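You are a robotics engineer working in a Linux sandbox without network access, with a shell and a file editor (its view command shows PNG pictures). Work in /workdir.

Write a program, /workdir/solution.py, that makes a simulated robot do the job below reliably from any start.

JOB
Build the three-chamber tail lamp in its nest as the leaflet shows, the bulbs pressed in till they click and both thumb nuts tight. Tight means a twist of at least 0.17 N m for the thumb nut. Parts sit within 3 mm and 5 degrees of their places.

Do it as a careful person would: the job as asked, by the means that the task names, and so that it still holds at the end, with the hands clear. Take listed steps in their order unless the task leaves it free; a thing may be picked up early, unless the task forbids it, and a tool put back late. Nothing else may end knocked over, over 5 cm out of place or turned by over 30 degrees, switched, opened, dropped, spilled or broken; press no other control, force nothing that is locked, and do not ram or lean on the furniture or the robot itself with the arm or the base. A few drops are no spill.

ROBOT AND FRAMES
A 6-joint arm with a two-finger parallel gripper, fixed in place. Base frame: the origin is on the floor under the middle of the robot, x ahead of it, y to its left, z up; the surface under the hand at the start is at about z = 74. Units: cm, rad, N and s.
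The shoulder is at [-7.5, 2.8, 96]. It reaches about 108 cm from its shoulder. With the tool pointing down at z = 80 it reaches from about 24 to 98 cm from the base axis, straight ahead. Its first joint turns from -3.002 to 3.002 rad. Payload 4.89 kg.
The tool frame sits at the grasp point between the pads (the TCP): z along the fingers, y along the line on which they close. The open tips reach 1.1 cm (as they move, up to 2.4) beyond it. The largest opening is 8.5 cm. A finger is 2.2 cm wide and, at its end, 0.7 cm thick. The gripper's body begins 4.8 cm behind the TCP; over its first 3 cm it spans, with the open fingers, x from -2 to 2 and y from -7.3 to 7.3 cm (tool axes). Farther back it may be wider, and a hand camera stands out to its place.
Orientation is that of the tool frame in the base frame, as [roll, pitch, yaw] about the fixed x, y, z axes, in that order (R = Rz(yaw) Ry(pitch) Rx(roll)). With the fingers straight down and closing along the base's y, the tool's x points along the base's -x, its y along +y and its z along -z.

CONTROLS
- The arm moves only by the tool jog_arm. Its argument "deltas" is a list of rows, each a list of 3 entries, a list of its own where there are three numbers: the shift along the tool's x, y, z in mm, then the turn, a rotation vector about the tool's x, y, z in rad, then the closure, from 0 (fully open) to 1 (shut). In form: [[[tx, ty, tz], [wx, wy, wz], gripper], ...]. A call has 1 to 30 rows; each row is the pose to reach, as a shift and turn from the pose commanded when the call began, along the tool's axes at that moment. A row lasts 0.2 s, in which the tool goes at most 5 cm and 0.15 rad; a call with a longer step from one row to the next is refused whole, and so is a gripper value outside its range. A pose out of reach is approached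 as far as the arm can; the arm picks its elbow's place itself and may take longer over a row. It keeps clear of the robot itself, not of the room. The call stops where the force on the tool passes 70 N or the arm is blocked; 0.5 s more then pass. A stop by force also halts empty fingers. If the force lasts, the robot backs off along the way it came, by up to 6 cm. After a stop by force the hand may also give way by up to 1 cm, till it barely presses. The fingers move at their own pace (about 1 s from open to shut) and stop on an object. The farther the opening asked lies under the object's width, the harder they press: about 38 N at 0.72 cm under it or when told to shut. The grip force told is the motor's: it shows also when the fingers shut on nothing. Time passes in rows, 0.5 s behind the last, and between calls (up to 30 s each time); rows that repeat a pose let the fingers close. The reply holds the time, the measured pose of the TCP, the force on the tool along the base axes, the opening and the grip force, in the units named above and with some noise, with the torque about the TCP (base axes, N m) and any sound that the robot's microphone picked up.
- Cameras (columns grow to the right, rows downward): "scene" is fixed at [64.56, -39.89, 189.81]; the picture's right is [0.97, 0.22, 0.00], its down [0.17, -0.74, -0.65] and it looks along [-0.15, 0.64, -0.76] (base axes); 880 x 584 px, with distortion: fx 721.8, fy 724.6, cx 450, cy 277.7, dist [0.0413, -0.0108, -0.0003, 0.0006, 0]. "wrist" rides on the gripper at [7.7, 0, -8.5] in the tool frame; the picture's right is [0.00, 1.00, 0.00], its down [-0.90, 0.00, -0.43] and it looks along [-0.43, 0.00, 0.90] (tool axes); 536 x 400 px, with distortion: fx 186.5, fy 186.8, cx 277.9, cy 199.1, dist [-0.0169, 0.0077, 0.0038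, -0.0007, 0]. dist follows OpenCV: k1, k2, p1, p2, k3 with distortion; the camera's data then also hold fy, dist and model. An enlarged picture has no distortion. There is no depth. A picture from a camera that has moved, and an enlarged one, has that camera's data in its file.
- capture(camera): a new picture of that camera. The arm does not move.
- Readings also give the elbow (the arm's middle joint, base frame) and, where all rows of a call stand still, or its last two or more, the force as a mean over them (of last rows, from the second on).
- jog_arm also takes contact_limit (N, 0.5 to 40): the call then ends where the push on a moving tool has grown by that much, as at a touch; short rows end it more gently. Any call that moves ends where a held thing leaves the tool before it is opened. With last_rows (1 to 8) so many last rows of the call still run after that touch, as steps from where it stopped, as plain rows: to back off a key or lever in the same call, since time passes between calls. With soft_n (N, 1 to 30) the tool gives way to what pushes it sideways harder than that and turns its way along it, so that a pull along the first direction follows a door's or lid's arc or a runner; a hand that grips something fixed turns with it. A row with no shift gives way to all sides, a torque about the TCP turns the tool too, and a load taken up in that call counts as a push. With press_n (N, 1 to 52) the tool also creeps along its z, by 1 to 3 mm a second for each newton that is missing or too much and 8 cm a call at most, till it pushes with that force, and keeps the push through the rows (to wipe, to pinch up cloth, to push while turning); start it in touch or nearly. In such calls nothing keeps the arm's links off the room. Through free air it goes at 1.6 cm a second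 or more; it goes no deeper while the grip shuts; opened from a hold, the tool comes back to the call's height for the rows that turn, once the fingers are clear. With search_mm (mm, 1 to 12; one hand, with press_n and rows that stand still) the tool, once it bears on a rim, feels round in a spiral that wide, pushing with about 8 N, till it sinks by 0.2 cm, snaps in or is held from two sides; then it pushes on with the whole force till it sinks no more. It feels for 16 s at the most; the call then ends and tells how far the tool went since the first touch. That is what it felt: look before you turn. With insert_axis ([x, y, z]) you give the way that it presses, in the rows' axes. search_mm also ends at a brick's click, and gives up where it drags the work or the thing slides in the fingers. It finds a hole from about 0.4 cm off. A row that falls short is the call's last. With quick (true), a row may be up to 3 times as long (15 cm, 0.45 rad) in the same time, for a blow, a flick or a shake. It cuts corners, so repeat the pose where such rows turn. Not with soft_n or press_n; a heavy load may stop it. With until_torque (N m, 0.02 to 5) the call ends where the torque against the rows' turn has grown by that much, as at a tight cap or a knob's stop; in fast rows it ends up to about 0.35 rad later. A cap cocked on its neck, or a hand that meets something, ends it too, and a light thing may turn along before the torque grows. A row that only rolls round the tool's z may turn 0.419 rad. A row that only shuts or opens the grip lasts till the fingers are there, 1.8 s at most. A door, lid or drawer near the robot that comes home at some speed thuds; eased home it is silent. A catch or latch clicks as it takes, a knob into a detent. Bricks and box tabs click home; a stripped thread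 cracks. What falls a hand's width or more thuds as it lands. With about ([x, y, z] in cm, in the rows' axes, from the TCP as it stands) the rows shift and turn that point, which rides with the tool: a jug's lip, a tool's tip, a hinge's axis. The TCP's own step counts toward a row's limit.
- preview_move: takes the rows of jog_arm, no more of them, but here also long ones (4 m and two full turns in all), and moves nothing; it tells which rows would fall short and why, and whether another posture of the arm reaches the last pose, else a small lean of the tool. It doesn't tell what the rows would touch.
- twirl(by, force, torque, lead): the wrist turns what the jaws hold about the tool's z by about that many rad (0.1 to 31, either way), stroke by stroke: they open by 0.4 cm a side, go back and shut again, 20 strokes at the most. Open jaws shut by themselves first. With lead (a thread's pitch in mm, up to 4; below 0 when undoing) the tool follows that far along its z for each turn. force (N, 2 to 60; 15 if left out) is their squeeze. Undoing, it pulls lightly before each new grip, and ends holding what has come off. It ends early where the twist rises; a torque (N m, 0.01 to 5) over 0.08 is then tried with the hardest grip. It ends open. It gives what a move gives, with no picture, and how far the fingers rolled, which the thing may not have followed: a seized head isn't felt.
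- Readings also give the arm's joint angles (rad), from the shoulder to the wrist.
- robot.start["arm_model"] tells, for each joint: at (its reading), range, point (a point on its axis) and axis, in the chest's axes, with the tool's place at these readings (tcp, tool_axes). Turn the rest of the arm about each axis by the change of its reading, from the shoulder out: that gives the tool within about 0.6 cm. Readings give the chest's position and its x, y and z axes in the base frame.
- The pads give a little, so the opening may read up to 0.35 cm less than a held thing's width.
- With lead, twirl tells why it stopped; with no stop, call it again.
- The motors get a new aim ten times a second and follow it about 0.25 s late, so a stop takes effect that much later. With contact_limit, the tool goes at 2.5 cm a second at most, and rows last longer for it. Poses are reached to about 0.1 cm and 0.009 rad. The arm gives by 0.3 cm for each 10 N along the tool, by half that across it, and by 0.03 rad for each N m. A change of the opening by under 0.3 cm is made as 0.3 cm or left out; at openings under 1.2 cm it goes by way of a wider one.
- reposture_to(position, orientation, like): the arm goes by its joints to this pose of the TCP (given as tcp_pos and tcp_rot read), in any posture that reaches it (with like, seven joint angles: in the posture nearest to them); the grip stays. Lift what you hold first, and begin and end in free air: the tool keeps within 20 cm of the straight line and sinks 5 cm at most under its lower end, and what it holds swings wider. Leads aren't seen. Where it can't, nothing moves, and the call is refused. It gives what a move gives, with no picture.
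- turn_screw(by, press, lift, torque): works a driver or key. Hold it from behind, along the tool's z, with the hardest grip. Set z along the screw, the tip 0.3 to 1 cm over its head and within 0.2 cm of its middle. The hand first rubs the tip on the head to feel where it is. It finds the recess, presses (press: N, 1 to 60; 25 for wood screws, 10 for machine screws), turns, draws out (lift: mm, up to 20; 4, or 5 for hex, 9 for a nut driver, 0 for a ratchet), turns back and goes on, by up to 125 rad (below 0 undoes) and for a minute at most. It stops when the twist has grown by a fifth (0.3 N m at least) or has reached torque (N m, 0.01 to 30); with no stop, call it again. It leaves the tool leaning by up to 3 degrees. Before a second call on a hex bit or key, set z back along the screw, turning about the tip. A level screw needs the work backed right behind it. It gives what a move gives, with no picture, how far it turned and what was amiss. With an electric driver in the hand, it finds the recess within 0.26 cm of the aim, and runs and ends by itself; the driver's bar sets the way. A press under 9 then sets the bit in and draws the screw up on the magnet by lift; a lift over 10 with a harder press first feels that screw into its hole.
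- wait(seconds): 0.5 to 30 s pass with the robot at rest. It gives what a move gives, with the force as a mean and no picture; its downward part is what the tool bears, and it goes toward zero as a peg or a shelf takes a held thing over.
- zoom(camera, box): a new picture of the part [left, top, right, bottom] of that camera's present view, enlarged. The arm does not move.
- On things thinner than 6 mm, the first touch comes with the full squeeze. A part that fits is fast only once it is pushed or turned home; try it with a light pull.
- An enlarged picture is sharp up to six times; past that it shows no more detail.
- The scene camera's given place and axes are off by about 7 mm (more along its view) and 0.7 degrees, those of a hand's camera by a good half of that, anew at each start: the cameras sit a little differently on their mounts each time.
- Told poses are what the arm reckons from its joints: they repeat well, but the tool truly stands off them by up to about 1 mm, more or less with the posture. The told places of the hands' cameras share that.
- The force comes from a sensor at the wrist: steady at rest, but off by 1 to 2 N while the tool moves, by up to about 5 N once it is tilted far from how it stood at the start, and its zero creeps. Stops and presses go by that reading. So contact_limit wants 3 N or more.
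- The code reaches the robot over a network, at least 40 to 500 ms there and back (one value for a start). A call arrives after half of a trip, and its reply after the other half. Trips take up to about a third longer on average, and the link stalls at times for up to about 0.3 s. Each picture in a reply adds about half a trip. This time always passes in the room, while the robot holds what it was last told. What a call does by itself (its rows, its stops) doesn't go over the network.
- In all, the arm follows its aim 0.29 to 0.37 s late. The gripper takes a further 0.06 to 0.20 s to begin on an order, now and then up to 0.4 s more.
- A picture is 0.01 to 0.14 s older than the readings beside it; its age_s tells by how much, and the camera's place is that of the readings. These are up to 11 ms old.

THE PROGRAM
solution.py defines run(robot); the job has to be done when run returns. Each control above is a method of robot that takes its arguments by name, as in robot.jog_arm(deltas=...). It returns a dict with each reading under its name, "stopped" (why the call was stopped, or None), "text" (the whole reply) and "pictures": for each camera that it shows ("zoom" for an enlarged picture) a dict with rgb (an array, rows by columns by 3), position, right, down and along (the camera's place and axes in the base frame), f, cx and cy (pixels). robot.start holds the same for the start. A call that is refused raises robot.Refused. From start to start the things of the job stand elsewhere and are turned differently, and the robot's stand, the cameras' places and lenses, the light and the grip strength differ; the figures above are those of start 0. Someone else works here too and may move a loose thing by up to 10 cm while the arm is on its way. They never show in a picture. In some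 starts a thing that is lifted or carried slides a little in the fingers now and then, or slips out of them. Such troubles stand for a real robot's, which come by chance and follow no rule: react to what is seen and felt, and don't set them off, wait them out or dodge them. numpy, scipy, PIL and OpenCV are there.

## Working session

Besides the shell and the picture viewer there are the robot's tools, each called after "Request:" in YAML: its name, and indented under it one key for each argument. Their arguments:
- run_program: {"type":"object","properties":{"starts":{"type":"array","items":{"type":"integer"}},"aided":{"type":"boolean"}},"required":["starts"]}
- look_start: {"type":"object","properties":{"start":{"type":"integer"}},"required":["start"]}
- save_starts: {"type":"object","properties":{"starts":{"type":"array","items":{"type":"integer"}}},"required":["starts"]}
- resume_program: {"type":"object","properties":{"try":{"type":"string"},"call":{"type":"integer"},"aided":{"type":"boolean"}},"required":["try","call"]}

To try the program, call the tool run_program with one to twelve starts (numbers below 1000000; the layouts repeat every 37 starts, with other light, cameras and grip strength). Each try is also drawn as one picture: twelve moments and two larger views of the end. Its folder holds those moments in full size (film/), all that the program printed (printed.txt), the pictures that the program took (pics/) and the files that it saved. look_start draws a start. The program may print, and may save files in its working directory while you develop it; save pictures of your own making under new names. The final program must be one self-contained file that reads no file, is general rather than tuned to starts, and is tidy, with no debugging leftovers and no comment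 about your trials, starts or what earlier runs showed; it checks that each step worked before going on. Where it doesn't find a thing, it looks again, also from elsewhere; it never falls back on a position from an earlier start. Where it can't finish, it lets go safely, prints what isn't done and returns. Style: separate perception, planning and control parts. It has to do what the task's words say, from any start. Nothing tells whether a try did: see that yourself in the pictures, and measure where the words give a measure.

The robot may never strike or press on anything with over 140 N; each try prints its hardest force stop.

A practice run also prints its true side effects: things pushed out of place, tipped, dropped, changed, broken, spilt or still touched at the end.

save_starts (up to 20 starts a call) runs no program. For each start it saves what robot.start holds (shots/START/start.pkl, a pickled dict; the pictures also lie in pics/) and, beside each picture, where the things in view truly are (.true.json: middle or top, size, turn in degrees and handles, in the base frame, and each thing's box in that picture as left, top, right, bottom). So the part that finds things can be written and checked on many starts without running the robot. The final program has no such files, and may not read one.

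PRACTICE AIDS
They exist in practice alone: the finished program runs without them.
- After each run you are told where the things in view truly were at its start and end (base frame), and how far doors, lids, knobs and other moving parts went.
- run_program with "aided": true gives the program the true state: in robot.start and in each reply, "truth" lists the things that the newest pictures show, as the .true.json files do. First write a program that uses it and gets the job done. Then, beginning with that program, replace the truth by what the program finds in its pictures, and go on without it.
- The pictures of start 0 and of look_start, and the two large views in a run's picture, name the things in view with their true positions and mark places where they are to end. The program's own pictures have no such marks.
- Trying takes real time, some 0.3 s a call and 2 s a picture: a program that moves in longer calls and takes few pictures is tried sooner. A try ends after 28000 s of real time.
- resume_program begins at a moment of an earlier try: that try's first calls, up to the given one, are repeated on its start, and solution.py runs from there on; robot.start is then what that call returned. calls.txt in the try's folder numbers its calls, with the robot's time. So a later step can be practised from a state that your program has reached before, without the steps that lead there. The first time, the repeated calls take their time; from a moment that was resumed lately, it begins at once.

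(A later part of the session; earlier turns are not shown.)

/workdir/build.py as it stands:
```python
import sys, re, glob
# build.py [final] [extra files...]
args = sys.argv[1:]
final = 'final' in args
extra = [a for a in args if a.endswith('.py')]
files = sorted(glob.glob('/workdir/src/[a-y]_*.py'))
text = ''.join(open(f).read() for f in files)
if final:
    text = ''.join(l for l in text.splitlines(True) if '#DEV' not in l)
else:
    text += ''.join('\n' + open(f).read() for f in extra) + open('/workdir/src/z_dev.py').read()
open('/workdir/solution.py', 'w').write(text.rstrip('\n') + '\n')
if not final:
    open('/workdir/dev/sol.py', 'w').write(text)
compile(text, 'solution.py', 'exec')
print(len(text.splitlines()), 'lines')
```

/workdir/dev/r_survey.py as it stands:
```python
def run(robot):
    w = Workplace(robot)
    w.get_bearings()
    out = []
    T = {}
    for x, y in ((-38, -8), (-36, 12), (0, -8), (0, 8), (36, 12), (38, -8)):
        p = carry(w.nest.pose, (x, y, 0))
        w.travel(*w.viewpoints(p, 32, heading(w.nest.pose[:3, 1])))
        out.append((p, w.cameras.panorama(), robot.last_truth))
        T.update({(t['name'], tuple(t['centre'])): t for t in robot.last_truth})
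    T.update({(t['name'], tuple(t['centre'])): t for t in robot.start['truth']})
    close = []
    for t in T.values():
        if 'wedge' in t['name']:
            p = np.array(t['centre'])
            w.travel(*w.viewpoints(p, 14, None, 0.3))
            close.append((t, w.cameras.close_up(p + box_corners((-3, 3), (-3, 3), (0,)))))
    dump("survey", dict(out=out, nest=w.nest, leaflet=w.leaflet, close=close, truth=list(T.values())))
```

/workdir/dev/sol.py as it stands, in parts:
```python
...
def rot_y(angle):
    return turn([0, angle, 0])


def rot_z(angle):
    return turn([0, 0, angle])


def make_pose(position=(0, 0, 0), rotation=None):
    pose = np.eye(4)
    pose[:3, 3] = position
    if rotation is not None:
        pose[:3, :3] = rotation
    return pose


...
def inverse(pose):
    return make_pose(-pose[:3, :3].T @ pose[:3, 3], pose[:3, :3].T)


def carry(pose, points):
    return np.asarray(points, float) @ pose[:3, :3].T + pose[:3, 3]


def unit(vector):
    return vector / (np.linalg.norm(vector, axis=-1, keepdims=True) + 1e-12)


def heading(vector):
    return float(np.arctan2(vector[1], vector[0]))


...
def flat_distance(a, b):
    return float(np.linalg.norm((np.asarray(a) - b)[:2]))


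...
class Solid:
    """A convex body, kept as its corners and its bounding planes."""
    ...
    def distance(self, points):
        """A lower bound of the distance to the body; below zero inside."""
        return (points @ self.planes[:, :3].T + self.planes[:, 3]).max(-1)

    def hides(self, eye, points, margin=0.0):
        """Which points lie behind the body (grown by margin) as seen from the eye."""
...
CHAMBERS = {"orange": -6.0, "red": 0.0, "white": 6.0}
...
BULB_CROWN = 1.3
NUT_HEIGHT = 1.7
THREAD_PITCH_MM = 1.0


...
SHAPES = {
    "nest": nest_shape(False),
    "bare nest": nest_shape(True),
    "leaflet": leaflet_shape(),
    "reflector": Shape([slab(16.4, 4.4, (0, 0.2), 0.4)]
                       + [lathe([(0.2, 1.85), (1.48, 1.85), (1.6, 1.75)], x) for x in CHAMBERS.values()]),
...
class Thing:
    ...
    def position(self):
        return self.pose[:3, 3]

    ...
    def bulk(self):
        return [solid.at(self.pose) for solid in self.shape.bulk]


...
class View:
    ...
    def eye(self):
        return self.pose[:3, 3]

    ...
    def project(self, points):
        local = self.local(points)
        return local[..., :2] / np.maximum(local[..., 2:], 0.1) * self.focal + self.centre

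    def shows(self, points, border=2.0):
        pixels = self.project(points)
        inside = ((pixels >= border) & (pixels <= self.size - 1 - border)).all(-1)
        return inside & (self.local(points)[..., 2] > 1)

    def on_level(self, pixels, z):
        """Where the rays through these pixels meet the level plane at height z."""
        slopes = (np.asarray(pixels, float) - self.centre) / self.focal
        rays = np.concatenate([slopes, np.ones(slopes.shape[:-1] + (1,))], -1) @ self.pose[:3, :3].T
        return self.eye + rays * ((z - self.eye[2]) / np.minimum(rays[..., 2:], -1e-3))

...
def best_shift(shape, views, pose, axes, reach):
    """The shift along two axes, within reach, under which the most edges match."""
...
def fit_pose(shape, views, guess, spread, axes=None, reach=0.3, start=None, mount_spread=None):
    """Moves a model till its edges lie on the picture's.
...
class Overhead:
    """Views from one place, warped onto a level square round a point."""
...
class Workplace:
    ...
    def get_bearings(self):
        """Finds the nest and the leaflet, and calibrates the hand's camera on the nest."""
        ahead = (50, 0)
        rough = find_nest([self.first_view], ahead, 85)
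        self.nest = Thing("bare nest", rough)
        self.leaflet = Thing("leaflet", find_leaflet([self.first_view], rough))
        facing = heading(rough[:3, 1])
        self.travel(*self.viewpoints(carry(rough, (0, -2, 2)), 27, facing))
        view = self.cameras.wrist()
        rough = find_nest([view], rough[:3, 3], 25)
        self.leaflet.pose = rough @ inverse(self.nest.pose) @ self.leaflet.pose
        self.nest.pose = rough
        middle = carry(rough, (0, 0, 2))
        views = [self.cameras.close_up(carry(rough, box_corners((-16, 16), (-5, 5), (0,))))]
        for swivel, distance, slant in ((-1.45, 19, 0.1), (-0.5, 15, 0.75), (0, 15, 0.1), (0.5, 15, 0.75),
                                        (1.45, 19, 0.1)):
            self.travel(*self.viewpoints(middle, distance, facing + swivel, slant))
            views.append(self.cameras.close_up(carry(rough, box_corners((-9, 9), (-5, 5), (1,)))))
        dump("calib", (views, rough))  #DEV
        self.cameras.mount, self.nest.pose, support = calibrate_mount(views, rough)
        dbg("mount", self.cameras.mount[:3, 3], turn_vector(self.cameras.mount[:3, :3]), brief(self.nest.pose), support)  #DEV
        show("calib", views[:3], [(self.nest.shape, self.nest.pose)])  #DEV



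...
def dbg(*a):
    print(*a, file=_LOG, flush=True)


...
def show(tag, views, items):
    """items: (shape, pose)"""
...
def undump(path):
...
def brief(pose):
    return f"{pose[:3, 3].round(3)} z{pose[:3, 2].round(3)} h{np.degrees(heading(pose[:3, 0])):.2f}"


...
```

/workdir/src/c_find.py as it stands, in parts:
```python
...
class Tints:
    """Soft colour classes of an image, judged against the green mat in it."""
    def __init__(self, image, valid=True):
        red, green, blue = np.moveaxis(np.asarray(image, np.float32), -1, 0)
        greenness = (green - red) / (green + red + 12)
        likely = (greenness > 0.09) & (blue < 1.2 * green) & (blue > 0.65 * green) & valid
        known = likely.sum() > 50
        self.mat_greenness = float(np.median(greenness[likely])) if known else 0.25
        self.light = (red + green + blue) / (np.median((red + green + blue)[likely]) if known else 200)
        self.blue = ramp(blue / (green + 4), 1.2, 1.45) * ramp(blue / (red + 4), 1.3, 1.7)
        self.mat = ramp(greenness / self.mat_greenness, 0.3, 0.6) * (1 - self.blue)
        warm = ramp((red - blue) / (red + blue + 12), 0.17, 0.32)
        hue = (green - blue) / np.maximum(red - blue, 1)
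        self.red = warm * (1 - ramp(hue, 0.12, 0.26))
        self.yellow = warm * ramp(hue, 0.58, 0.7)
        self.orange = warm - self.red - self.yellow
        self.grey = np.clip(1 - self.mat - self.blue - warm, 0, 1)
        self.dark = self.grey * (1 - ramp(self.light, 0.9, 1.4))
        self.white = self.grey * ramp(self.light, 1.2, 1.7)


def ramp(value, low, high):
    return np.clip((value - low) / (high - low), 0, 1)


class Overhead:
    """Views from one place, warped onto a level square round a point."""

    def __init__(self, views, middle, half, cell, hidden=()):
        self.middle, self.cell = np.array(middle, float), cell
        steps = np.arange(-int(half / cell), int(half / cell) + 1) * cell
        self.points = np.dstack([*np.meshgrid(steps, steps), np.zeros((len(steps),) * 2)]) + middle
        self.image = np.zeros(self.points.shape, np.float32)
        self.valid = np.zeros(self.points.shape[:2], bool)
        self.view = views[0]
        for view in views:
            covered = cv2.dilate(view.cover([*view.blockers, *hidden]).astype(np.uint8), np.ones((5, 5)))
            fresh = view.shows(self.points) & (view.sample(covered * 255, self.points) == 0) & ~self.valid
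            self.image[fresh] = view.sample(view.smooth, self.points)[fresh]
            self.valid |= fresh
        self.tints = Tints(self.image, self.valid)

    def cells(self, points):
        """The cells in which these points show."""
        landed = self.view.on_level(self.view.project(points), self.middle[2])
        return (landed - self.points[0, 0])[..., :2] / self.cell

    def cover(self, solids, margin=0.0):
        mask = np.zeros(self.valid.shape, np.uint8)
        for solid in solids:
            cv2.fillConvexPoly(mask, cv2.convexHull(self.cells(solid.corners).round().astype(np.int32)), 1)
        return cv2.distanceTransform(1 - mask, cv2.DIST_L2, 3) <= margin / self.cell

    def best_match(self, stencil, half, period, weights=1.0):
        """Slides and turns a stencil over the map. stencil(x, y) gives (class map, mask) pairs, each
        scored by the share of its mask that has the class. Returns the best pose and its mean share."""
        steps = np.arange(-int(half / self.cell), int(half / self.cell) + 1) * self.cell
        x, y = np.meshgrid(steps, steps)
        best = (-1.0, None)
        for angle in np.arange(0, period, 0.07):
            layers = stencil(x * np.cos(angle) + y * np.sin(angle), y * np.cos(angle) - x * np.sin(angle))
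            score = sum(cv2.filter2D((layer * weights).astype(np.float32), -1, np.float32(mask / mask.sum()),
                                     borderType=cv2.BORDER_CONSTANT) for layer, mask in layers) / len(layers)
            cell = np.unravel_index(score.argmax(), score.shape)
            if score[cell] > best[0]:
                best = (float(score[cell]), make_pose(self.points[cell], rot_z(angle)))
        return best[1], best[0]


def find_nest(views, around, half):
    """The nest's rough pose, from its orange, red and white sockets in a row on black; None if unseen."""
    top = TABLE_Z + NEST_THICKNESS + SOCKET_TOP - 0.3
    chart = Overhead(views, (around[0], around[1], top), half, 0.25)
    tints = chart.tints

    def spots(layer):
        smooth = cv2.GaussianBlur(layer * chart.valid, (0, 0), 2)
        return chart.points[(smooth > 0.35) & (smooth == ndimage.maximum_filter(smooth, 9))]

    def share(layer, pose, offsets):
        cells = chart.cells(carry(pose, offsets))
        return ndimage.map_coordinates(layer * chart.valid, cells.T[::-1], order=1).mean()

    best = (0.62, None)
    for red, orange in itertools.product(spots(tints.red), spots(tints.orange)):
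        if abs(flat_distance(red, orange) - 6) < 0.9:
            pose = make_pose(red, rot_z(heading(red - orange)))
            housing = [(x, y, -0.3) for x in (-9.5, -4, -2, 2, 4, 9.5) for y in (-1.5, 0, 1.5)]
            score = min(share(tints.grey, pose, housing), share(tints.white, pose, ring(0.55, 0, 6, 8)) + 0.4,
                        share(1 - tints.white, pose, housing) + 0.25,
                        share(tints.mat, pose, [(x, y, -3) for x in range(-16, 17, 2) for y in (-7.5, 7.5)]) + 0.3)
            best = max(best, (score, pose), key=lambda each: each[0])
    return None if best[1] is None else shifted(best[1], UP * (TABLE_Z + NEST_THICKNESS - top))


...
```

Request:
run_program:
  starts: [0,1,2,3,4,6,9,13]
  aided: true

```text
start 0: the program ran to its end; ended at 58 s after 37 calls; force stops 0; side effects: none; picture: runs/006_start0/film.png
truly, at the start (base frame, cm): triple reflector middle [25.4, 60.1, 74.8], turned 36.0 degrees; lamp gasket middle [24.3, 76.6, 75.6], turned 49.0 degrees; lamp bezel middle [60.6, 34.6, 75.8], turned 48.0 degrees; orange lens middle [68.2, 22.3, 75.8], turned -57.0 degrees; red lens middle [74.7, 13.7, 75.8], turned 30.0 degrees; white lens middle [76.1, 34.8, 75.8], turned -4.0 degrees; orange wedge bulb middle [38.3, 70.0, 75.0], turned -113.0 degrees; clear wedge bulb middle [34.8, 67.8, 75.0], turned -140.0 degrees; clear wedge bulb middle [13.9, 94.2, 75.0], turned -173.0 degrees; thumb nut middle [82.1, 52.3, 74.8], turned 0.0 degrees; thumb nut middle [75.7, 44.5, 74.8], turned 40.0 degrees; yellow parts rest middle [24.3, 76.6, 74.7], turned -41.0 degrees; bulb rack middle [18.0, 83.8, 75.0], turned -45.0 degrees
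truly, at the end (base frame, cm): triple reflector middle [25.4, 60.1, 74.8], turned 36.0 degrees; lamp gasket middle [24.3, 76.6, 75.6], turned 49.0 degrees; lamp bezel middle [60.6, 34.6, 75.8], turned 48.0 degrees; orange lens middle [68.2, 22.3, 75.8], turned -57.0 degrees; red lens middle [74.7, 13.7, 75.8], turned 30.0 degrees; white lens middle [76.1, 34.8, 75.8], turned -4.0 degrees; orange wedge bulb middle [38.3, 70.0, 75.0], turned -113.0 degrees; clear wedge bulb middle [34.8, 67.8, 75.0], turned -140.0 degrees; clear wedge bulb middle [13.9, 94.2, 75.0], turned -173.0 degrees; thumb nut middle [82.1, 52.3, 74.8], turned 0.0 degrees; thumb nut middle [75.7, 44.5, 74.8], turned 40.0 degrees; bulb rack middle [18.0, 83.8, 75.0], turned -45.0 degrees; yellow parts rest middle [24.3, 76.6, 74.7], turned -41.0 degrees; blue stock bin middle [36.1, 116.7, 77.5], turned -42.0 degrees

start 1: the program ran to its end; ended at 52 s after 37 calls; force stops 0; side effects: none; picture: runs/006_start1/film.png
truly, at the start (base frame, cm): triple reflector middle [51.5, 39.7, 74.8], turned -36.0 degrees; lamp gasket middle [41.4, 73.7, 75.6], turned 48.0 degrees; lamp bezel middle [77.6, 31.1, 75.8], turned 46.0 degrees; orange lens middle [79.6, 10.7, 75.8], turned -28.0 degrees; red lens middle [96.4, 32.6, 75.8], turned -66.0 degrees; white lens middle [96.4, 16.3, 75.8], turned 58.0 degrees; orange wedge bulb middle [26.1, 78.4, 75.0], turned 26.0 degrees; clear wedge bulb middle [47.9, 60.6, 75.0], turned 109.0 degrees; clear wedge bulb middle [41.8, 65.1, 75.0], turned 174.0 degrees; thumb nut middle [84.5, 27.0, 74.8], turned -77.0 degrees; thumb nut middle [81.5, 19.1, 74.8], turned 56.0 degrees; yellow parts rest middle [41.4, 73.7, 74.7],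 turned -42.0 degrees; bulb rack middle [35.7, 80.3, 75.0], turned -45.0 degrees; lamp housing middle [62.9, 48.8, 77.5], turned -45.0 degrees
truly, at the end (base frame, cm): triple reflector middle [51.5, 39.7, 74.8], turned -36.0 degrees; lamp gasket middle [41.4, 73.7, 75.6], turned 48.0 degrees; lamp bezel middle [77.6, 31.1, 75.8], turned 46.0 degrees; orange lens middle [79.6, 10.7, 75.8], turned -28.0 degrees; red lens middle [96.4, 32.6, 75.8], turned -66.0 degrees; white lens middle [96.4, 16.3, 75.8], turned 58.0 degrees; orange wedge bulb middle [26.1, 78.4, 75.0], turned 26.0 degrees; clear wedge bulb middle [47.9, 60.6, 75.0], turned 109.0 degrees; clear wedge bulb middle [41.8, 65.1, 75.0], turned 174.0 degrees; thumb nut middle [84.5, 27.0, 74.8], turned -77.0 degrees; thumb nut middle [81.5, 19.1, 74.8], turned 56.0 degrees; yellow parts rest middle [41.4, 73.7, 74.7], turned -42.0 degrees; bulb rack middle [35.7, 80.3, 75.0], turned -45.0 degrees; lamp housing middle [62.9, 48.8, 77.5], turned -45.0 degrees; leaflet middle [87.1, 63.4, 87.3], turned -38.0 degrees

start 2: the program ran to its end; ended at 47 s after 37 calls; force stops 0; side effects: none; picture: runs/006_start2/film.png
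truly, at the start (base frame, cm): triple reflector middle [24.0, 55.7, 74.8], turned 93.0 degrees; lamp gasket middle [23.1, 76.6, 75.6], turned 47.0 degrees; lamp bezel middle [58.6, 37.9, 75.8], turned 52.0 degrees; orange lens middle [89.1, 28.9, 75.8], turned 40.0 degrees; red lens middle [78.2, 13.2, 75.8], turned -52.0 degrees; white lens middle [65.4, 30.0, 75.8], turned 149.0 degrees; orange wedge bulb middle [42.2, 67.7, 75.0], turned 118.0 degrees; clear wedge bulb middle [35.7, 77.9, 75.0], turned -61.0 degrees; clear wedge bulb middle [32.5, 66.4, 75.0], turned 119.0 degrees; thumb nut middle [39.5, 37.9, 74.8], turned -172.0 degrees; thumb nut middle [67.0, 19.3, 74.8], turned 89.0 degrees; yellow parts rest middle [23.1, 76.6, 74.7], turned -43.0 degrees; bulb rack middle [18.0, 83.8, 75.0], turned -45.0 degrees
truly, at the end (base frame, cm): triple reflector middle [24.0, 55.7, 74.8], turned 93.0 degrees; lamp gasket middle [23.1, 76.6, 75.6], turned 47.0 degrees; lamp bezel middle [58.6, 37.9, 75.8], turned 52.0 degrees; orange lens middle [89.1, 28.9, 75.8], turned 40.0 degrees; red lens middle [78.2, 13.2, 75.8], turned -52.0 degrees; white lens middle [65.4, 30.0, 75.8], turned 149.0 degrees; orange wedge bulb middle [42.2, 67.7, 75.0], turned 118.0 degrees; clear wedge bulb middle [35.7, 77.9, 75.0], turned -61.0 degrees; clear wedge bulb middle [32.5, 66.4, 75.0], turned 119.0 degrees; thumb nut middle [39.5, 37.9, 74.8], turned -172.0 degrees; thumb nut middle [67.0, 19.3, 74.8], turned 89.0 degrees; yellow parts rest middle [23.1, 76.6, 74.7], turned -43.0 degrees; bulb rack middle [18.0, 83.8, 75.0], turned -45.0 degrees; lamp housing middle [45.3, 52.3, 77.5], turned -45.0 degrees; leaflet middle [71.4, 64.3, 87.3], turned -54.0 degrees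; blue parts rest middle [58.6, 37.9, 74.7], turned -38.0 degrees

start 3: the program ran to its end; ended at 57 s after 37 calls; force stops 0; side effects: none; picture: runs/006_start3/film.png
truly, at the start (base frame, cm): triple reflector middle [49.5, -29.3, 74.8], turned -35.0 degrees; lamp gasket middle [69.1, -29.5, 75.6], turned -45.0 degrees; lamp bezel middle [28.3, -68.6, 75.8], turned -45.0 degrees; orange lens middle [39.4, -88.7, 75.8], turned 76.0 degrees; red lens middle [16.5, -86.1, 75.8], turned 27.0 degrees; white lens middle [11.1, -64.5, 75.8], turned 177.0 degrees; orange wedge bulb middle [88.7, -32.0, 75.0], turned -104.0 degrees; clear wedge bulb middle [57.5, -54.0, 75.0], turned -4.0 degrees; clear wedge bulb middle [59.4, -40.6, 75.0], turned -83.0 degrees; thumb nut middle [1.1, -74.7, 74.8], turned 157.0 degrees; thumb nut middle [33.2, -44.6, 74.8], turned 56.0 degrees; lamp housing middle [45.3, -52.3, 77.5], turned -135.0 degrees
truly, at the end (base frame, cm): triple reflector middle [49.5, -29.3, 74.8], turned -35.0 degrees; lamp gasket middle [69.1, -29.5, 75.6], turned -45.0 degrees; lamp bezel middle [28.3, -68.6, 75.8], turned -45.0 degrees; orange lens middle [39.4, -88.7, 75.8], turned 76.0 degrees; red lens middle [16.5, -86.1, 75.8], turned 27.0 degrees; white lens middle [11.1, -64.5, 75.8], turned 177.0 degrees; orange wedge bulb middle [88.7, -32.0, 75.0], turned -104.0 degrees; clear wedge bulb middle [57.5, -54.0, 75.0], turned -4.0 degrees; clear wedge bulb middle [59.4, -40.6, 75.0], turned -83.0 degrees; thumb nut middle [1.1, -74.7, 74.8], turned 157.0 degrees; thumb nut middle [33.2, -44.6, 74.8], turned 56.0 degrees; yellow parts rest middle [69.1, -29.5, 74.7], turned -135.0 degrees; lamp housing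 middle [45.3, -52.3, 77.5], turned -135.0 degrees; bulb rack middle [76.7, -25.1, 75.0], turned -135.0 degrees; leaflet middle [66.2, -74.5, 87.3], turned -124.0 degrees; blue parts rest middle [28.3, -68.6, 74.7], turned -135.0 degrees

start 4: the program ran to its end; ended at 61 s after 37 calls; force stops 0; side effects: none; picture: runs/006_start4/film.png
truly, at the start (base frame, cm): triple reflector middle [45.8, 50.3, 74.8], turned 108.0 degrees; lamp gasket middle [27.1, 78.0, 75.6], turned 34.0 degrees; lamp bezel middle [70.0, 44.4, 75.8], turned 47.0 degrees; orange lens middle [62.0, 67.7, 75.8], turned 113.0 degrees; red lens middle [69.4, 23.3, 75.8], turned 124.0 degrees; white lens middle [76.4, 33.3, 75.8], turned -4.0 degrees; orange wedge bulb middle [43.5, 93.6, 75.0], turned 64.0 degrees; clear wedge bulb middle [34.2, 65.3, 75.0], turned 17.0 degrees; clear wedge bulb middle [37.2, 74.1, 75.0], turned 112.0 degrees; thumb nut middle [86.2, 46.0, 74.8], turned 64.0 degrees; thumb nut middle [82.7, 39.8, 74.8], turned -77.0 degrees; yellow parts rest middle [27.1, 78.0, 74.7], turned -56.0 degrees; lamp housing middle [52.3, 59.4, 77.5], turned -45.0 degrees; bulb rack middle [25.1, 90.9, 75.0], turned -45.0 degrees
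truly, at the end (base frame, cm): triple reflector middle [45.8, 50.3, 74.8], turned 108.0 degrees; lamp gasket middle [27.1, 78.0, 75.6], turned 34.0 degrees; lamp bezel middle [70.0, 44.4, 75.8], turned 47.0 degrees; orange lens middle [62.0, 67.7, 75.8], turned 113.0 degrees; red lens middle [69.4, 23.3, 75.8], turned 124.0 degrees; white lens middle [76.4, 33.3, 75.8], turned -4.0 degrees; orange wedge bulb middle [43.5, 93.6, 75.0], turned 64.0 degrees; clear wedge bulb middle [34.2, 65.3, 75.0], turned 17.0 degrees; clear wedge bulb middle [37.2, 74.1, 75.0], turned 112.0 degrees; thumb nut middle [86.2, 46.0, 74.8], turned 64.0 degrees; thumb nut middle [82.7, 39.8, 74.8], turned -77.0 degrees; yellow parts rest middle [27.1, 78.0, 74.7], turned -56.0 degrees; bulb rack middle [25.1, 90.9, 75.0], turned -45.0 degrees; lamp housing middle [52.3, 59.4, 77.5], turned -45.0 degrees; leaflet middle [79.8, 71.0, 87.3], turned -46.0 degrees

start 6: the program ran to its end; ended at 59 s after 37 calls; force stops 0; side effects: none; picture: runs/006_start6/film.png
truly, at the start (base frame, cm): triple reflector middle [33.4, 44.6, 74.8], turned 17.0 degrees; lamp gasket middle [19.8, 67.9, 75.6], turned 37.0 degrees; lamp bezel middle [59.0, 29.7, 75.8], turned 45.0 degrees; orange lens middle [67.9, 48.4, 75.8], turned -96.0 degrees; red lens middle [55.6, 58.6, 75.8], turned 74.0 degrees; white lens middle [75.2, 31.3, 75.8], turned -9.0 degrees; orange wedge bulb middle [21.4, 82.6, 75.0], turned -170.0 degrees; clear wedge bulb middle [42.9, 64.3, 75.0], turned 61.0 degrees; clear wedge bulb middle [29.3, 60.1, 75.0], turned -82.0 degrees; thumb nut middle [73.1, 15.0, 74.8], turned 167.0 degrees; thumb nut middle [70.6, 24.0, 74.8], turned 56.0 degrees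; blue parts rest middle [59.0, 29.7, 74.7], turned -45.0 degrees; lamp housing middle [48.8, 48.8, 77.5], turned -45.0 degrees
truly, at the end (base frame, cm): triple reflector middle [33.4, 44.6, 74.8], turned 17.0 degrees; lamp gasket middle [19.8, 67.9, 75.6], turned 37.0 degrees; lamp bezel middle [59.0, 29.7, 75.8], turned 45.0 degrees; red lens middle [55.6, 58.6, 75.8], turned 74.0 degrees; orange wedge bulb middle [21.4, 82.6, 75.0], turned -170.0 degrees; clear wedge bulb middle [42.9, 64.3, 75.0], turned 61.0 degrees; clear wedge bulb middle [29.3, 60.1, 75.0], turned -82.0 degrees; thumb nut middle [73.1, 15.0, 74.8], turned 167.0 degrees; thumb nut middle [70.6, 24.0, 74.8], turned 56.0 degrees; yellow parts rest middle [19.8, 67.9, 74.7], turned -53.0 degrees; lamp housing middle [48.8, 48.8, 77.5], turned -45.0 degrees; bulb rack middle [27.0, 90.7, 75.0], turned -36.0 degrees; leaflet middle [68.2, 72.6, 87.3], turned -39.0 degrees

start 9: the program ran to its end; ended at 56 s after 37 calls; force stops 0; side effects: none; picture: runs/006_start9/film.png
truly, at the start (base frame, cm): triple reflector middle [34.8, 40.1, 74.8], turned -29.0 degrees; lamp gasket middle [21.3, 65.6, 75.6], turned 64.0 degrees; lamp bezel middle [61.2, 24.2, 75.8], turned 44.0 degrees; orange lens middle [73.9, 17.9, 75.8], turned -117.0 degrees; red lens middle [49.0, 27.0, 75.8], turned -47.0 degrees; white lens middle [85.3, 38.8, 75.8], turned -37.0 degrees; orange wedge bulb middle [26.6, 84.9, 75.0], turned -42.0 degrees; clear wedge bulb middle [40.1, 60.9, 75.0], turned -26.0 degrees; clear wedge bulb middle [13.9, 85.8, 75.0], turned 121.0 degrees; thumb nut middle [76.5, 37.9, 74.8], turned 64.0 degrees; thumb nut middle [58.9, 43.3, 74.8], turned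 -57.0 degrees; blue parts rest middle [61.2, 24.2, 74.7], turned -46.0 degrees; lamp housing middle [45.3, 45.3, 77.5], turned -45.0 degrees
truly, at the end (base frame, cm): triple reflector middle [34.8, 40.1, 74.8], turned -29.0 degrees; lamp gasket middle [21.3, 65.6, 75.6], turned 64.0 degrees; lamp bezel middle [61.2, 24.2, 75.8], turned 44.0 degrees; red lens middle [49.0, 27.0, 75.8], turned -47.0 degrees; white lens middle [85.3, 38.8, 75.8], turned -37.0 degrees; orange wedge bulb middle [26.6, 84.9, 75.0], turned -42.0 degrees; clear wedge bulb middle [40.1, 60.9, 75.0], turned -26.0 degrees; clear wedge bulb middle [13.9, 85.8, 75.0], turned 121.0 degrees; thumb nut middle [58.9, 43.3, 74.8], turned -57.0 degrees; bulb rack middle [17.7, 79.6, 75.0], turned -37.0 degrees; yellow parts rest middle [21.3, 65.6, 74.7], turned -26.0 degrees; blue stock bin middle [36.1, 109.6, 77.5], turned -42.0 degrees

start 13: the program ran to its end; ended at 50 s after 37 calls; force stops 0; side effects: none; picture: runs/006_start13/film.png
truly, at the start (base frame, cm): triple reflector middle [36.6, 47.2, 74.8], turned -25.0 degrees; lamp gasket middle [38.4, 76.9, 75.6], turned 51.0 degrees; lamp bezel middle [67.8, 23.7, 75.8], turned 53.0 degrees; orange lens middle [71.2, 45.0, 75.8], turned 14.0 degrees; red lens middle [92.3, 45.5, 75.8], turned -2.0 degrees; white lens middle [77.2, 12.1, 75.8], turned 77.0 degrees; orange wedge bulb middle [26.5, 56.5, 75.0], turned -88.0 degrees; clear wedge bulb middle [30.1, 89.1, 75.0], turned 163.0 degrees; clear wedge bulb middle [24.3, 87.9, 75.0], turned 98.0 degrees; thumb nut middle [100.6, 34.0, 74.8], turned -94.0 degrees; thumb nut middle [84.6, 21.6, 74.8], turned 10.0 degrees; lamp housing middle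 [55.9, 48.8, 77.5], turned -45.0 degrees; blue parts rest middle [67.8, 23.7, 74.7], turned -37.0 degrees
truly, at the end (base frame, cm): triple reflector middle [36.6, 47.2, 74.8], turned -25.0 degrees; lamp gasket middle [38.4, 76.9, 75.6], turned 51.0 degrees; lamp bezel middle [67.8, 23.7, 75.8], turned 53.0 degrees; orange lens middle [71.2, 45.0, 75.8], turned 14.0 degrees; red lens middle [92.3, 45.5, 75.8], turned -2.0 degrees; white lens middle [77.2, 12.1, 75.8], turned 77.0 degrees; orange wedge bulb middle [26.5, 56.5, 75.0], turned -88.0 degrees; clear wedge bulb middle [30.1, 89.1, 75.0], turned 163.0 degrees; clear wedge bulb middle [24.3, 87.9, 75.0], turned 98.0 degrees; thumb nut middle [100.6, 34.0, 74.8], turned -94.0 degrees; thumb nut middle [84.6, 21.6, 74.8], turned 10.0 degrees; bulb rack middle [28.6, 80.3, 75.0], turned -45.0 degrees; yellow parts rest middle [38.4, 76.9, 74.7], turned -39.0 degrees; blue stock bin middle [46.7, 113.1, 77.5], turned -42.0 degrees
```

```bash
cd /workdir; grep -h "^mount" runs/006_*/log.txt; cat > dev/t5.py <<'E'
import sys; sys.path.insert(0,'/workdir/dev')
from sol import *
rows=[]
for r,k in zip(sys.argv[1::2],sys.argv[2::2]):
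    d=undump(r+'/survey.pkl')
    p,views,truth=d['out'][int(k)]
    o=Overhead(views,(p[0],p[1],75.5),25,0.12,d['nest'].bulk()+d['leaflet'].bulk())
    t=o.tints
    c=sum(l[...,None]*np.array(col) for l,col in ((t.mat,(0,90,0)),(t.blue,(0,0,255)),(t.red,(255,0,0)),(t.orange,(255,128,0)),(t.yellow,(255,255,0)),(t.white,(255,255,255)),(t.dark,(30,0,30)),(np.clip(t.grey-t.white-t.dark,0,1),(128,128,128))))*o.valid[...,None]
    rows.append(np.vstack([o.image,c])[...,::-1])
cv2.imwrite('dev/v.png',np.hstack(rows))
E
python3 dev/t5.py runs/006_start0 0 runs/006_start1 5 runs/006_start3 2 runs/006_start9 1
```

```text
mount [-0.05  -0.175  0.084] [-0.003 -0.001  0.002] [45.208 52.384 75.068] z[0. 0. 1.] h-44.95 0.9274222589833022
mount [-0.084 -0.299  0.21 ] [ 0.004  0.001 -0.006] [62.958 48.867 75.108] z[-0.  0.  1.] h-44.97 0.9443565328749164
mount [-0.195  0.526  0.107] [ 0.    -0.008  0.003] [55.888 48.841 75.071] z[-0.  0.  1.] h-45.06 0.9489625646885633
mount [0.223 0.1   0.057] [-0.012 -0.008 -0.004] [45.298 52.354 75.022] z[0. 0. 1.] h-45.20 0.9539221051458183
mount [0.161 0.168 0.811] [ 0.002 -0.002  0.004] [ 45.26  -52.414  75.045] z[0. 0. 1.] h-134.94 0.9368129901250852
mount [-0.155  0.403 -0.013] [-0.002 -0.003  0.003] [52.371 59.479 75.041] z[-0.  0.  1.] h-45.21 0.8571195568250283
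mount [ 0.152  0.479 -0.093] [ 0.003 -0.006  0.002] [48.691 48.794 75.081] z[0. 0. 1.] h-45.10 0.8579517823454039
mount [-0.31  -0.031  0.119] [-0.003  0.001  0.   ] [45.246 45.175 75.023] z[-0.  0.  1.] h-45.02 0.928104649567128[ WARN:0@0.681] global loadsave.cpp:1063 imwrite_ Unsupported depth image for selected encoder is fallbacked to CV_8U.
```

View /workdir/dev/v.png

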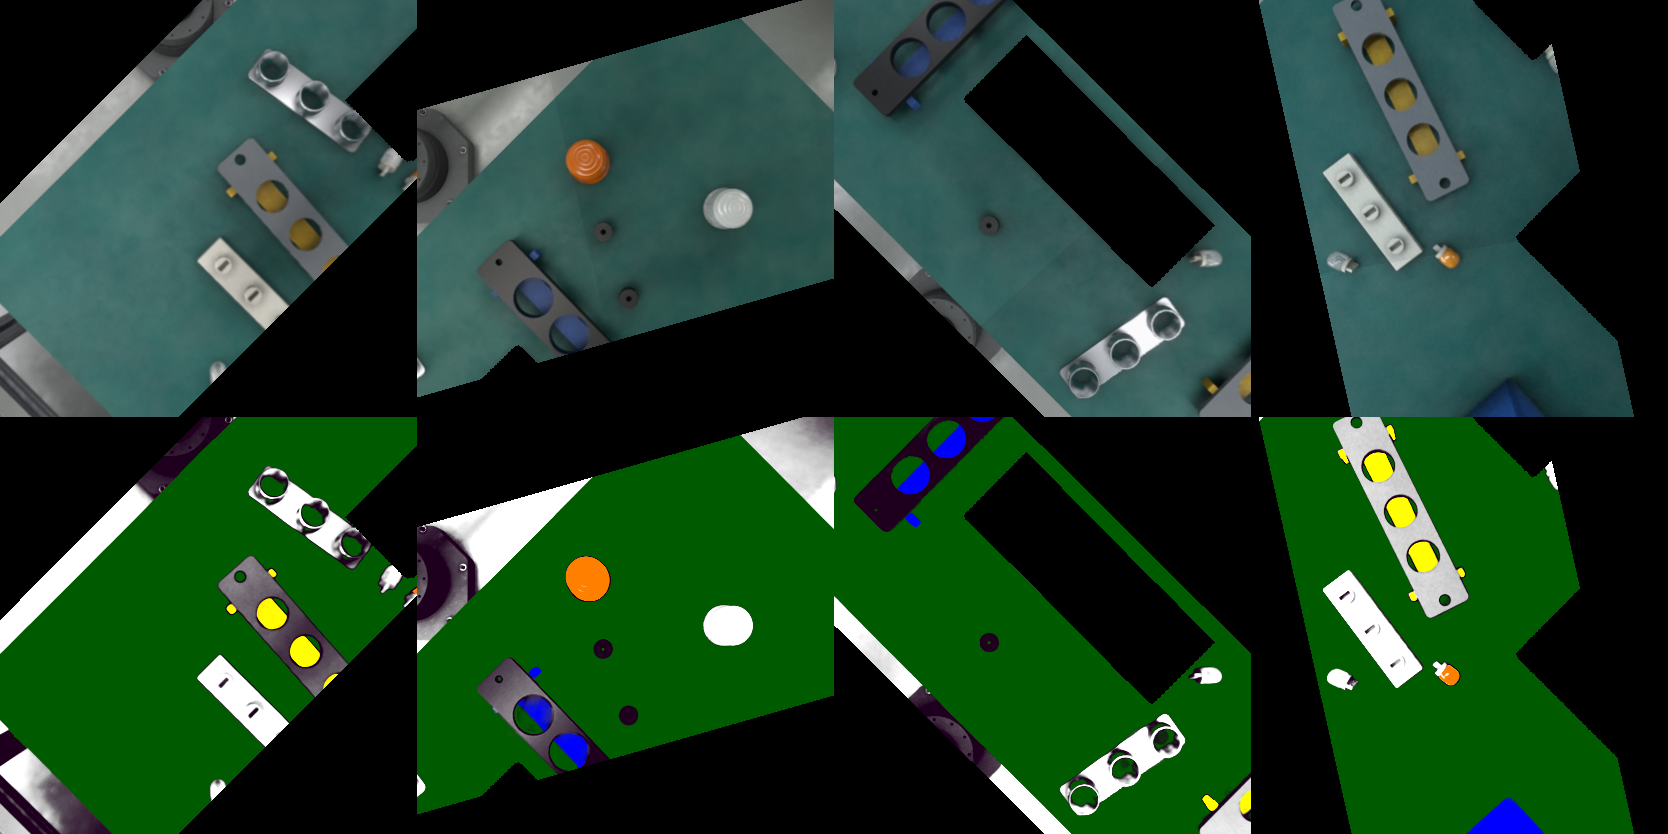

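```bash
cd /workdir; cat > dev/t6.py <<'E'
import sys,glob; sys.path.insert(0,'/workdir/dev')
from sol import *
ims=[]
for r in sorted(glob.glob('runs/006_*')):
    d=undump(r+'/survey.pkl')
    for t,v in d['close']:
        c=v.project(np.array(t['centre'])).astype(int)
        im=cv2.getRectSubPix(v.rgb[...,::-1].copy(),(200,200),(float(c[0]),float(c[1])))
        cv2.putText(im,f"{r[14:]} {t['yaw']:.0f} {t['tilt']}",(2,12),0,.45,(0,255,255))
        ims.append(im)
while len(ims)%8: ims.append(ims[0]*0)
cv2.imwrite('dev/v.png',np.vstack([np.hstack(ims[i:i+8]) for i in range(0,len(ims),8)]))
E
python3 dev/t6.py
```

```text
(no output)
```

View /workdir/dev/v.png

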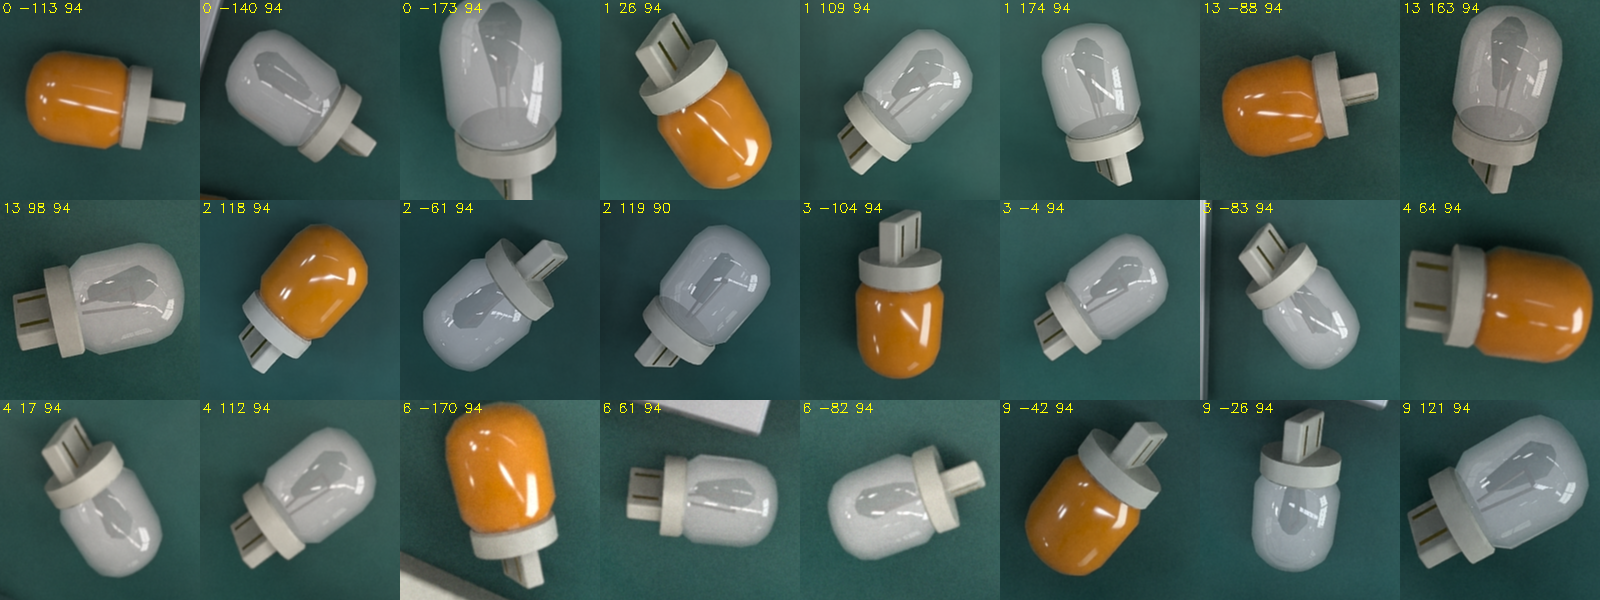

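```bash
cd /workdir; python3 - <<'E'
p='src/c_find.py'; s=open(p).read()
a=s.index('class Overhead'); b=s.index('def find_nest')
s=s[:a]+'''class Overhead:
    """Views warped onto a level rectangle; each cell comes from the view that sees it most steeply."""

    def __init__(self, views, frame, halves, cell, hidden=()):
        self.views, self.frame, self.cell = views, frame, cell
        x, y = np.meshgrid(*[np.arange(-int(half / cell), int(half / cell) + 1) * cell for half in halves])
        self.points = carry(frame, np.dstack([x, y, 0 * x]))
        self.pixels = [view.project(self.points).astype(np.float32) for view in views]
        merits = [np.zeros(x.shape)]
        for view, pixels in zip(views, self.pixels):
            covered = cv2.dilate(np.uint8(view.cover([*view.blockers, *hidden])), np.ones((5, 5)))
            free = view.shows(self.points) & (cv2.remap(covered, pixels, None, cv2.INTER_NEAREST) == 0)
            merits.append(free * unit(view.eye - self.points)[..., 2])
        self.owner = np.argmax(merits, 0) - 1
        self.valid = self.owner >= 0
        self.image = self.gather([view.smooth for view in views])
        self.tints = Tints(self.image, self.valid)

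    def gather(self, images):
        chart = np.zeros(self.valid.shape + images[0].shape[2:], np.float32)
        for index, (image, pixels) in enumerate(zip(images, self.pixels)):
            own = self.owner == index
            chart[own] = cv2.remap(np.float32(image), pixels, None, cv2.INTER_LINEAR)[own]
        return chart

    def cover(self, solids, margin=0.0):
        """The cells in which these solids show."""
        return self.grown(self.gather([view.cover(solids) for view in self.views]) > 0.5, margin)

    def grown(self, mask, margin):
        return cv2.distanceTransform(np.uint8(~mask), cv2.DIST_L2, 3) <= margin / self.cell

    def read(self, layer, points):
        """A layer's values straight under or over the points."""
        cells = (carry(inverse(self.frame), points) - carry(inverse(self.frame), self.points[0, 0])) / self.cell
        return ndimage.map_coordinates(np.float32(layer), np.moveaxis(cells[..., 1::-1], -1, 0), order=1)

    def bench(self):
        """The cells within the outline of the mat."""
        mat = cv2.morphologyEx(np.uint8((self.tints.mat > 0.7) & self.valid), cv2.MORPH_OPEN, np.ones((7, 7)))
        if mat.any():
            cv2.fillConvexPoly(mat, cv2.convexHull(cv2.findNonZero(mat)), 1)
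        return self.valid & ~self.grown(mat == 0, 0.5)

    def matches(self, layer, stencil, least):
        """Slides and turns a stencil over a layer; gives the poses at which it scores best, best first."""
        steps = np.arange(-int(stencil.half / self.cell), int(stencil.half / self.cell) + 1) * self.cell
        x, y = np.meshgrid(steps, steps)
        angles = np.arange(0, max(stencil.period, 1e-3), 0.9 / stencil.half)
        scores = np.array([cv2.filter2D(np.float32(layer), -1,
                                        stencil.weights(x * np.cos(a) + y * np.sin(a), y * np.cos(a) - x * np.sin(a)),
                                        borderType=cv2.BORDER_CONSTANT) for a in angles])
        best = scores.max(0)
        found = []
        while best.max() > least and len(found) < 4:
            cell = np.unravel_index(best.argmax(), best.shape)
            axes = self.frame[:3, :3] @ rot_z(angles[scores[:, cell[0], cell[1]].argmax()])
            found.append((float(best[cell]), make_pose(self.points[cell], axes)))
            offsets = np.abs((self.points - self.points[cell]) @ axes)
            best[(offsets[..., 0] < 0.8 * stencil.length) & (offsets[..., 1] < 0.8 * stencil.width)] = 0
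        return found


@dataclass
class Stencil:
    """How a part shows from above: a rounded bar of one tint, with a hole over each chamber if hole > 0."""
    kind: str
    colour: str
    tint: str
    length: float
    width: float
    corner: float = 0.3
    hole: float = 0.0
    lift: float = 0.0

    @property
    def half(self):
        return np.hypot(self.length, self.width) / 2 + 1

    @property
    def period(self):
        return 0.0 if self.length == self.width else np.pi

    def weights(self, x, y):
        beyond = np.abs([x, y]) - np.reshape([self.length, self.width], (2, 1, 1)) / 2 + self.corner
        outside = np.linalg.norm(np.maximum(beyond, 0), axis=0) + np.minimum(beyond.max(0), 0) - self.corner
        in_hole = np.max([self.hole - np.hypot(x - middle, y) for middle in CHAMBERS.values()], 0)
        body = (outside < -0.15) & ((in_hole < -0.15) | (self.hole == 0))
        gaps = [mask for mask in ((outside > 0.35) & (outside < 1.0), in_hole > 0.2) if mask.any()]
        return np.float32(body / body.sum() - sum(mask / mask.sum() for mask in gaps) / len(gaps))


# From large to small: each group is sought in what the groups before it leave unexplained.
STENCILS = [
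    [Stencil("gasket", "", "grey", 26, 5.6, hole=1.97, lift=REST_HEIGHT),
     Stencil("bezel", "", "grey", 26, 5.6, hole=2.33, lift=REST_HEIGHT),
     Stencil("reflector", "", "grey", 16.4, 4.4, hole=1.2), Stencil("rack", "", "white", 15, 4)],
    [Stencil("lens", colour, colour, 4.9, 4.9, 2.45) for colour in CHAMBERS],
    [Stencil("nut", "", "dark", 2.4, 2.4, 1.2), Stencil("bulb", "orange", "orange", 2.3, 2.0, 0.9),
     Stencil("bulb", "clear", "pale", 2.9, 2.0, 0.9)],
]


def best_views(views, point, count=2):
    """The views that show the point most steeply."""
    showing = [view for view in views if view.shows(point, 12) and not any(
        solid.hides(view.eye, point[None])[0] for solid in view.blockers)]
    return sorted(showing, key=lambda view: -unit(view.eye - point)[2])[:count]


def lying_bulb(position, direction, roll):
    """A bulb on its side, its dome towards direction."""
    return make_pose(position, rot_z(direction) @ rot_y(np.pi / 2 + 0.05) @ rot_z(roll))


def fit_resting(kind, views, guess, reach):
    """The pose and support of a level part near the guess."""
    shape = SHAPES[kind]
    start = best_shift(shape, views, guess, np.eye(3)[:2], reach) if reach > 0.45 else None
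    return fit_pose(shape, views, guess, (1, 1, 0.02, 0.002, 0.002, 0.1), reach=min(reach, 0.5), start=start)


def fit_sighting(stencil, pose, views, table_z):
    """Fits the part's model where its stencil matched."""
    x, y = pose[:2, 3]
    if stencil.kind == "bulb":
        guesses = [lying_bulb((x, y, table_z + 1), heading(pose[:3, 0]) + flip, 0.4) for flip in (0, np.pi)]
        fits = [fit_pose(SHAPES["bulb"], views, guess, (0.5, 0.5, 0.03, 0.5, 0.5, 0.03), guess[:3, :3] @ rot_y(-np.pi / 2), 0.5)
                for guess in guesses]
    else:
        fits = [fit_resting(stencil.kind, views, make_pose((x, y, table_z + lift), pose[:3, :3]), 0.8)
                for lift in {stencil.lift, 0.0}]
    return max(fits, key=lambda fit: fit[1])


def find_things(chart, table_z):
    """The parts that the chart shows on the bench, and solids for whatever else stands there."""
    free = chart.bench()
    things = []
    for group in STENCILS:
        sightings = []
        for stencil in group:
            layer = np.where(free, getattr(chart.tints, stencil.tint), np.where(chart.valid, 0.0, 0.25))
            for score, pose in chart.matches(layer, stencil, 0.42):
                pose, support = fit_sighting(stencil, pose, best_views(chart.views, pose[:3, 3]), table_z)
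                dbg("    sighting", stencil.kind, stencil.colour, brief(pose), round(score, 2), round(support, 2))  #DEV
                sightings.append((score + support, Thing(stencil.kind, pose, stencil.colour, support)))
        for merit, thing in sorted(sightings, key=lambda each: -each[0]):
            area = chart.cover(thing.bulk())
            if merit > 1.15 and (area & free).sum() > 0.6 * area.sum():
                things.append(thing)
                free &= ~chart.grown(area, 0.3)
    return things, find_clutter(chart, free, table_z)


def find_clutter(chart, free, table_z):
    """Prisms over the patches that are not mat: the rests, the bin, or a part in an odd position."""
    stuff = cv2.morphologyEx(np.uint8(free & (chart.tints.mat < 0.3)), cv2.MORPH_OPEN, np.ones((3, 3)))
    depth = cv2.distanceTransform(stuff, cv2.DIST_L2, 3) * chart.cell
    labels, count = ndimage.label(stuff)
    solids = []
    for label in range(1, count + 1):
        patch = labels == label
        if patch.sum() * chart.cell ** 2 > 0.4:
            height = np.interp(depth[patch].max(), (1.6, 1.7, 3.0, 3.1), (REST_HEIGHT, 5.1, 5.1, 8.0))
            rim = chart.points[patch][:, :2]
            rim = rim[ConvexHull(rim).vertices]
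            solids.append(Solid([(x, y, z) for x, y in rim for z in (table_z, table_z + height)]))
    return solids


'''+s[b:]
s=s.replace('''    chart = Overhead(views, (around[0], around[1], top), half, 0.25)''','''    chart = Overhead(views, make_pose((around[0], around[1], top)), (half, half), 0.25)''')
s=s.replace('''        cells = chart.cells(carry(pose, offsets))
        return ndimage.map_coordinates(layer * chart.valid, cells.T[::-1], order=1).mean()''','''        view = views[0]
        return chart.read(layer * chart.valid, view.on_level(view.project(carry(pose, offsets)), top)).mean()''')
s=s.replace('''def find_nest(views, around, half):''','''def find_nest(view, around, half):''').replace("Overhead(views, make_pose((around","Overhead([view], make_pose((around").replace("        view = views[0]\n","")
s=s.replace('''        self.white = self.grey * ramp(self.light, 1.2, 1.7)
''','''        self.pale = self.grey - self.dark
        self.white = self.grey * ramp(self.light, 1.2, 1.7)
''')
open(p,'w').write(s)
p='src/a_base.py'; s=open(p).read()
s=s.replace("NUT_HEIGHT = 1.7\n","NUT_HEIGHT = 1.7\nREST_HEIGHT = 1.4\n")
open(p,'w').write(s)
p='src/f_job.py'; s=open(p).read()
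s=s.replace("find_nest([self.first_view],","find_nest(self.first_view,").replace("find_nest([view],","find_nest(view,")
open(p,'w').write(s)
E
python3 build.py dev/r_survey.py; cat > dev/t7.py <<'E'
import sys,glob,time; sys.path.insert(0,'/workdir/dev')
import sol
from sol import *
if '-v' not in sys.argv: sol.dbg=lambda *a:None
ims=[]
for r in [a for a in sys.argv[1:] if a[0]!='-']:
    d=undump(r+'/survey.pkl'); t0=time.time()
    views=[v for o in d['out'] for v in o[1]]
    n=d['nest']; tz=n.pose[2,3]-1
    o=Overhead(views,n.pose@make_pose((0,5,.5)),(68,38),0.2,n.bulk()+d['leaflet'].bulk())
    things,clutter=find_things(o,tz)
    print(r,round(time.time()-t0,1),'s',len(things),'things',len(clutter),'clutter')
    left=list(things)
    for t in d['truth']:
        k=t['name'].split()[-1]
        if k in('housing','rest','leaflet','bin'): continue
        c=[x for x in left if x.kind==k and (not x.colour or x.colour in t['name']) and flat_distance(x.position,t['centre'])<2]
        if not c: print('   MISSING',t['name'],carry(inverse(n.pose),t['centre']).round(0)); continue
        x=c[0]; left.remove(x)
        mid=carry(x.pose,(0,0,-.45)) if k=='bulb' else x.position
        e=flat_distance(mid,t['centre'])
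        if e>.3 or x.support<.65: print('   poor',t['name'],round(e,2),round(x.support,2))
    for x in left: print('   EXTRA',x.name,carry(inverse(n.pose),x.position).round(0),x.support)
    im=np.uint8(np.clip(o.image[...,::-1],0,255)).copy()
    for x in things:
        cv2.drawContours(im,cv2.findContours(np.uint8(o.cover(x.bulk())),0,1)[0],-1,(255,0,255))
    for x in clutter:
        cv2.drawContours(im,cv2.findContours(np.uint8(o.read(o.valid*0+1,o.points)*(x.distance(o.points*(1,1,0)+(0,0,tz+.5))<0.1)),0,1)[0],-1,(0,255,255) if x.corners[:,2].max()<tz+2 else (0,0,255))
    ims.append(im[::-1])
while len(ims)%2: ims.append(ims[0]*0)
cv2.imwrite('dev/v.png',np.vstack([np.hstack(ims[i:i+2]) for i in range(0,len(ims),2)]))
E
python3 dev/t7.py runs/006_*
```

```text
1292 lines
runs/006_start0 4.1 s 11 things 12 clutter
   MISSING thumb nut [26. 26. -0.]
runs/006_start1 4.2 s 12 things 16 clutter
   poor orange wedge bulb 0.63 0.43
runs/006_start13 4.0 s 12 things 5 clutter
   poor orange wedge bulb 0.45 0.43
runs/006_start2 4.1 s 12 things 9 clutter
   poor orange wedge bulb 0.26 0.56
runs/006_start3 3.8 s 12 things 8 clutter
   poor orange wedge bulb 0.46 0.5
   poor clear wedge bulb 0.5 0.68
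   poor clear wedge bulb 0.14 0.61
runs/006_start4 4.2 s 13 things 8 clutter
   MISSING triple reflector [  2. -11.  -0.]
   poor orange wedge bulb 0.79 0.69
   poor clear wedge bulb 0.57 0.56
   EXTRA clear bulb [-30.  18.  -0.] 0.7579365072079834
   EXTRA nut [-3. -8. -1.] 0.3420191551820658
runs/006_start6 4.0 s 12 things 6 clutter
   poor clear wedge bulb 0.57 0.6
   poor clear wedge bulb 0.34 0.54
runs/006_start9 3.9 s 12 things 5 clutter
   poor orange wedge bulb 0.35 0.59
   poor clear wedge bulb 0.16 0.53
   poor clear wedge bulb 0.44 0.69
```

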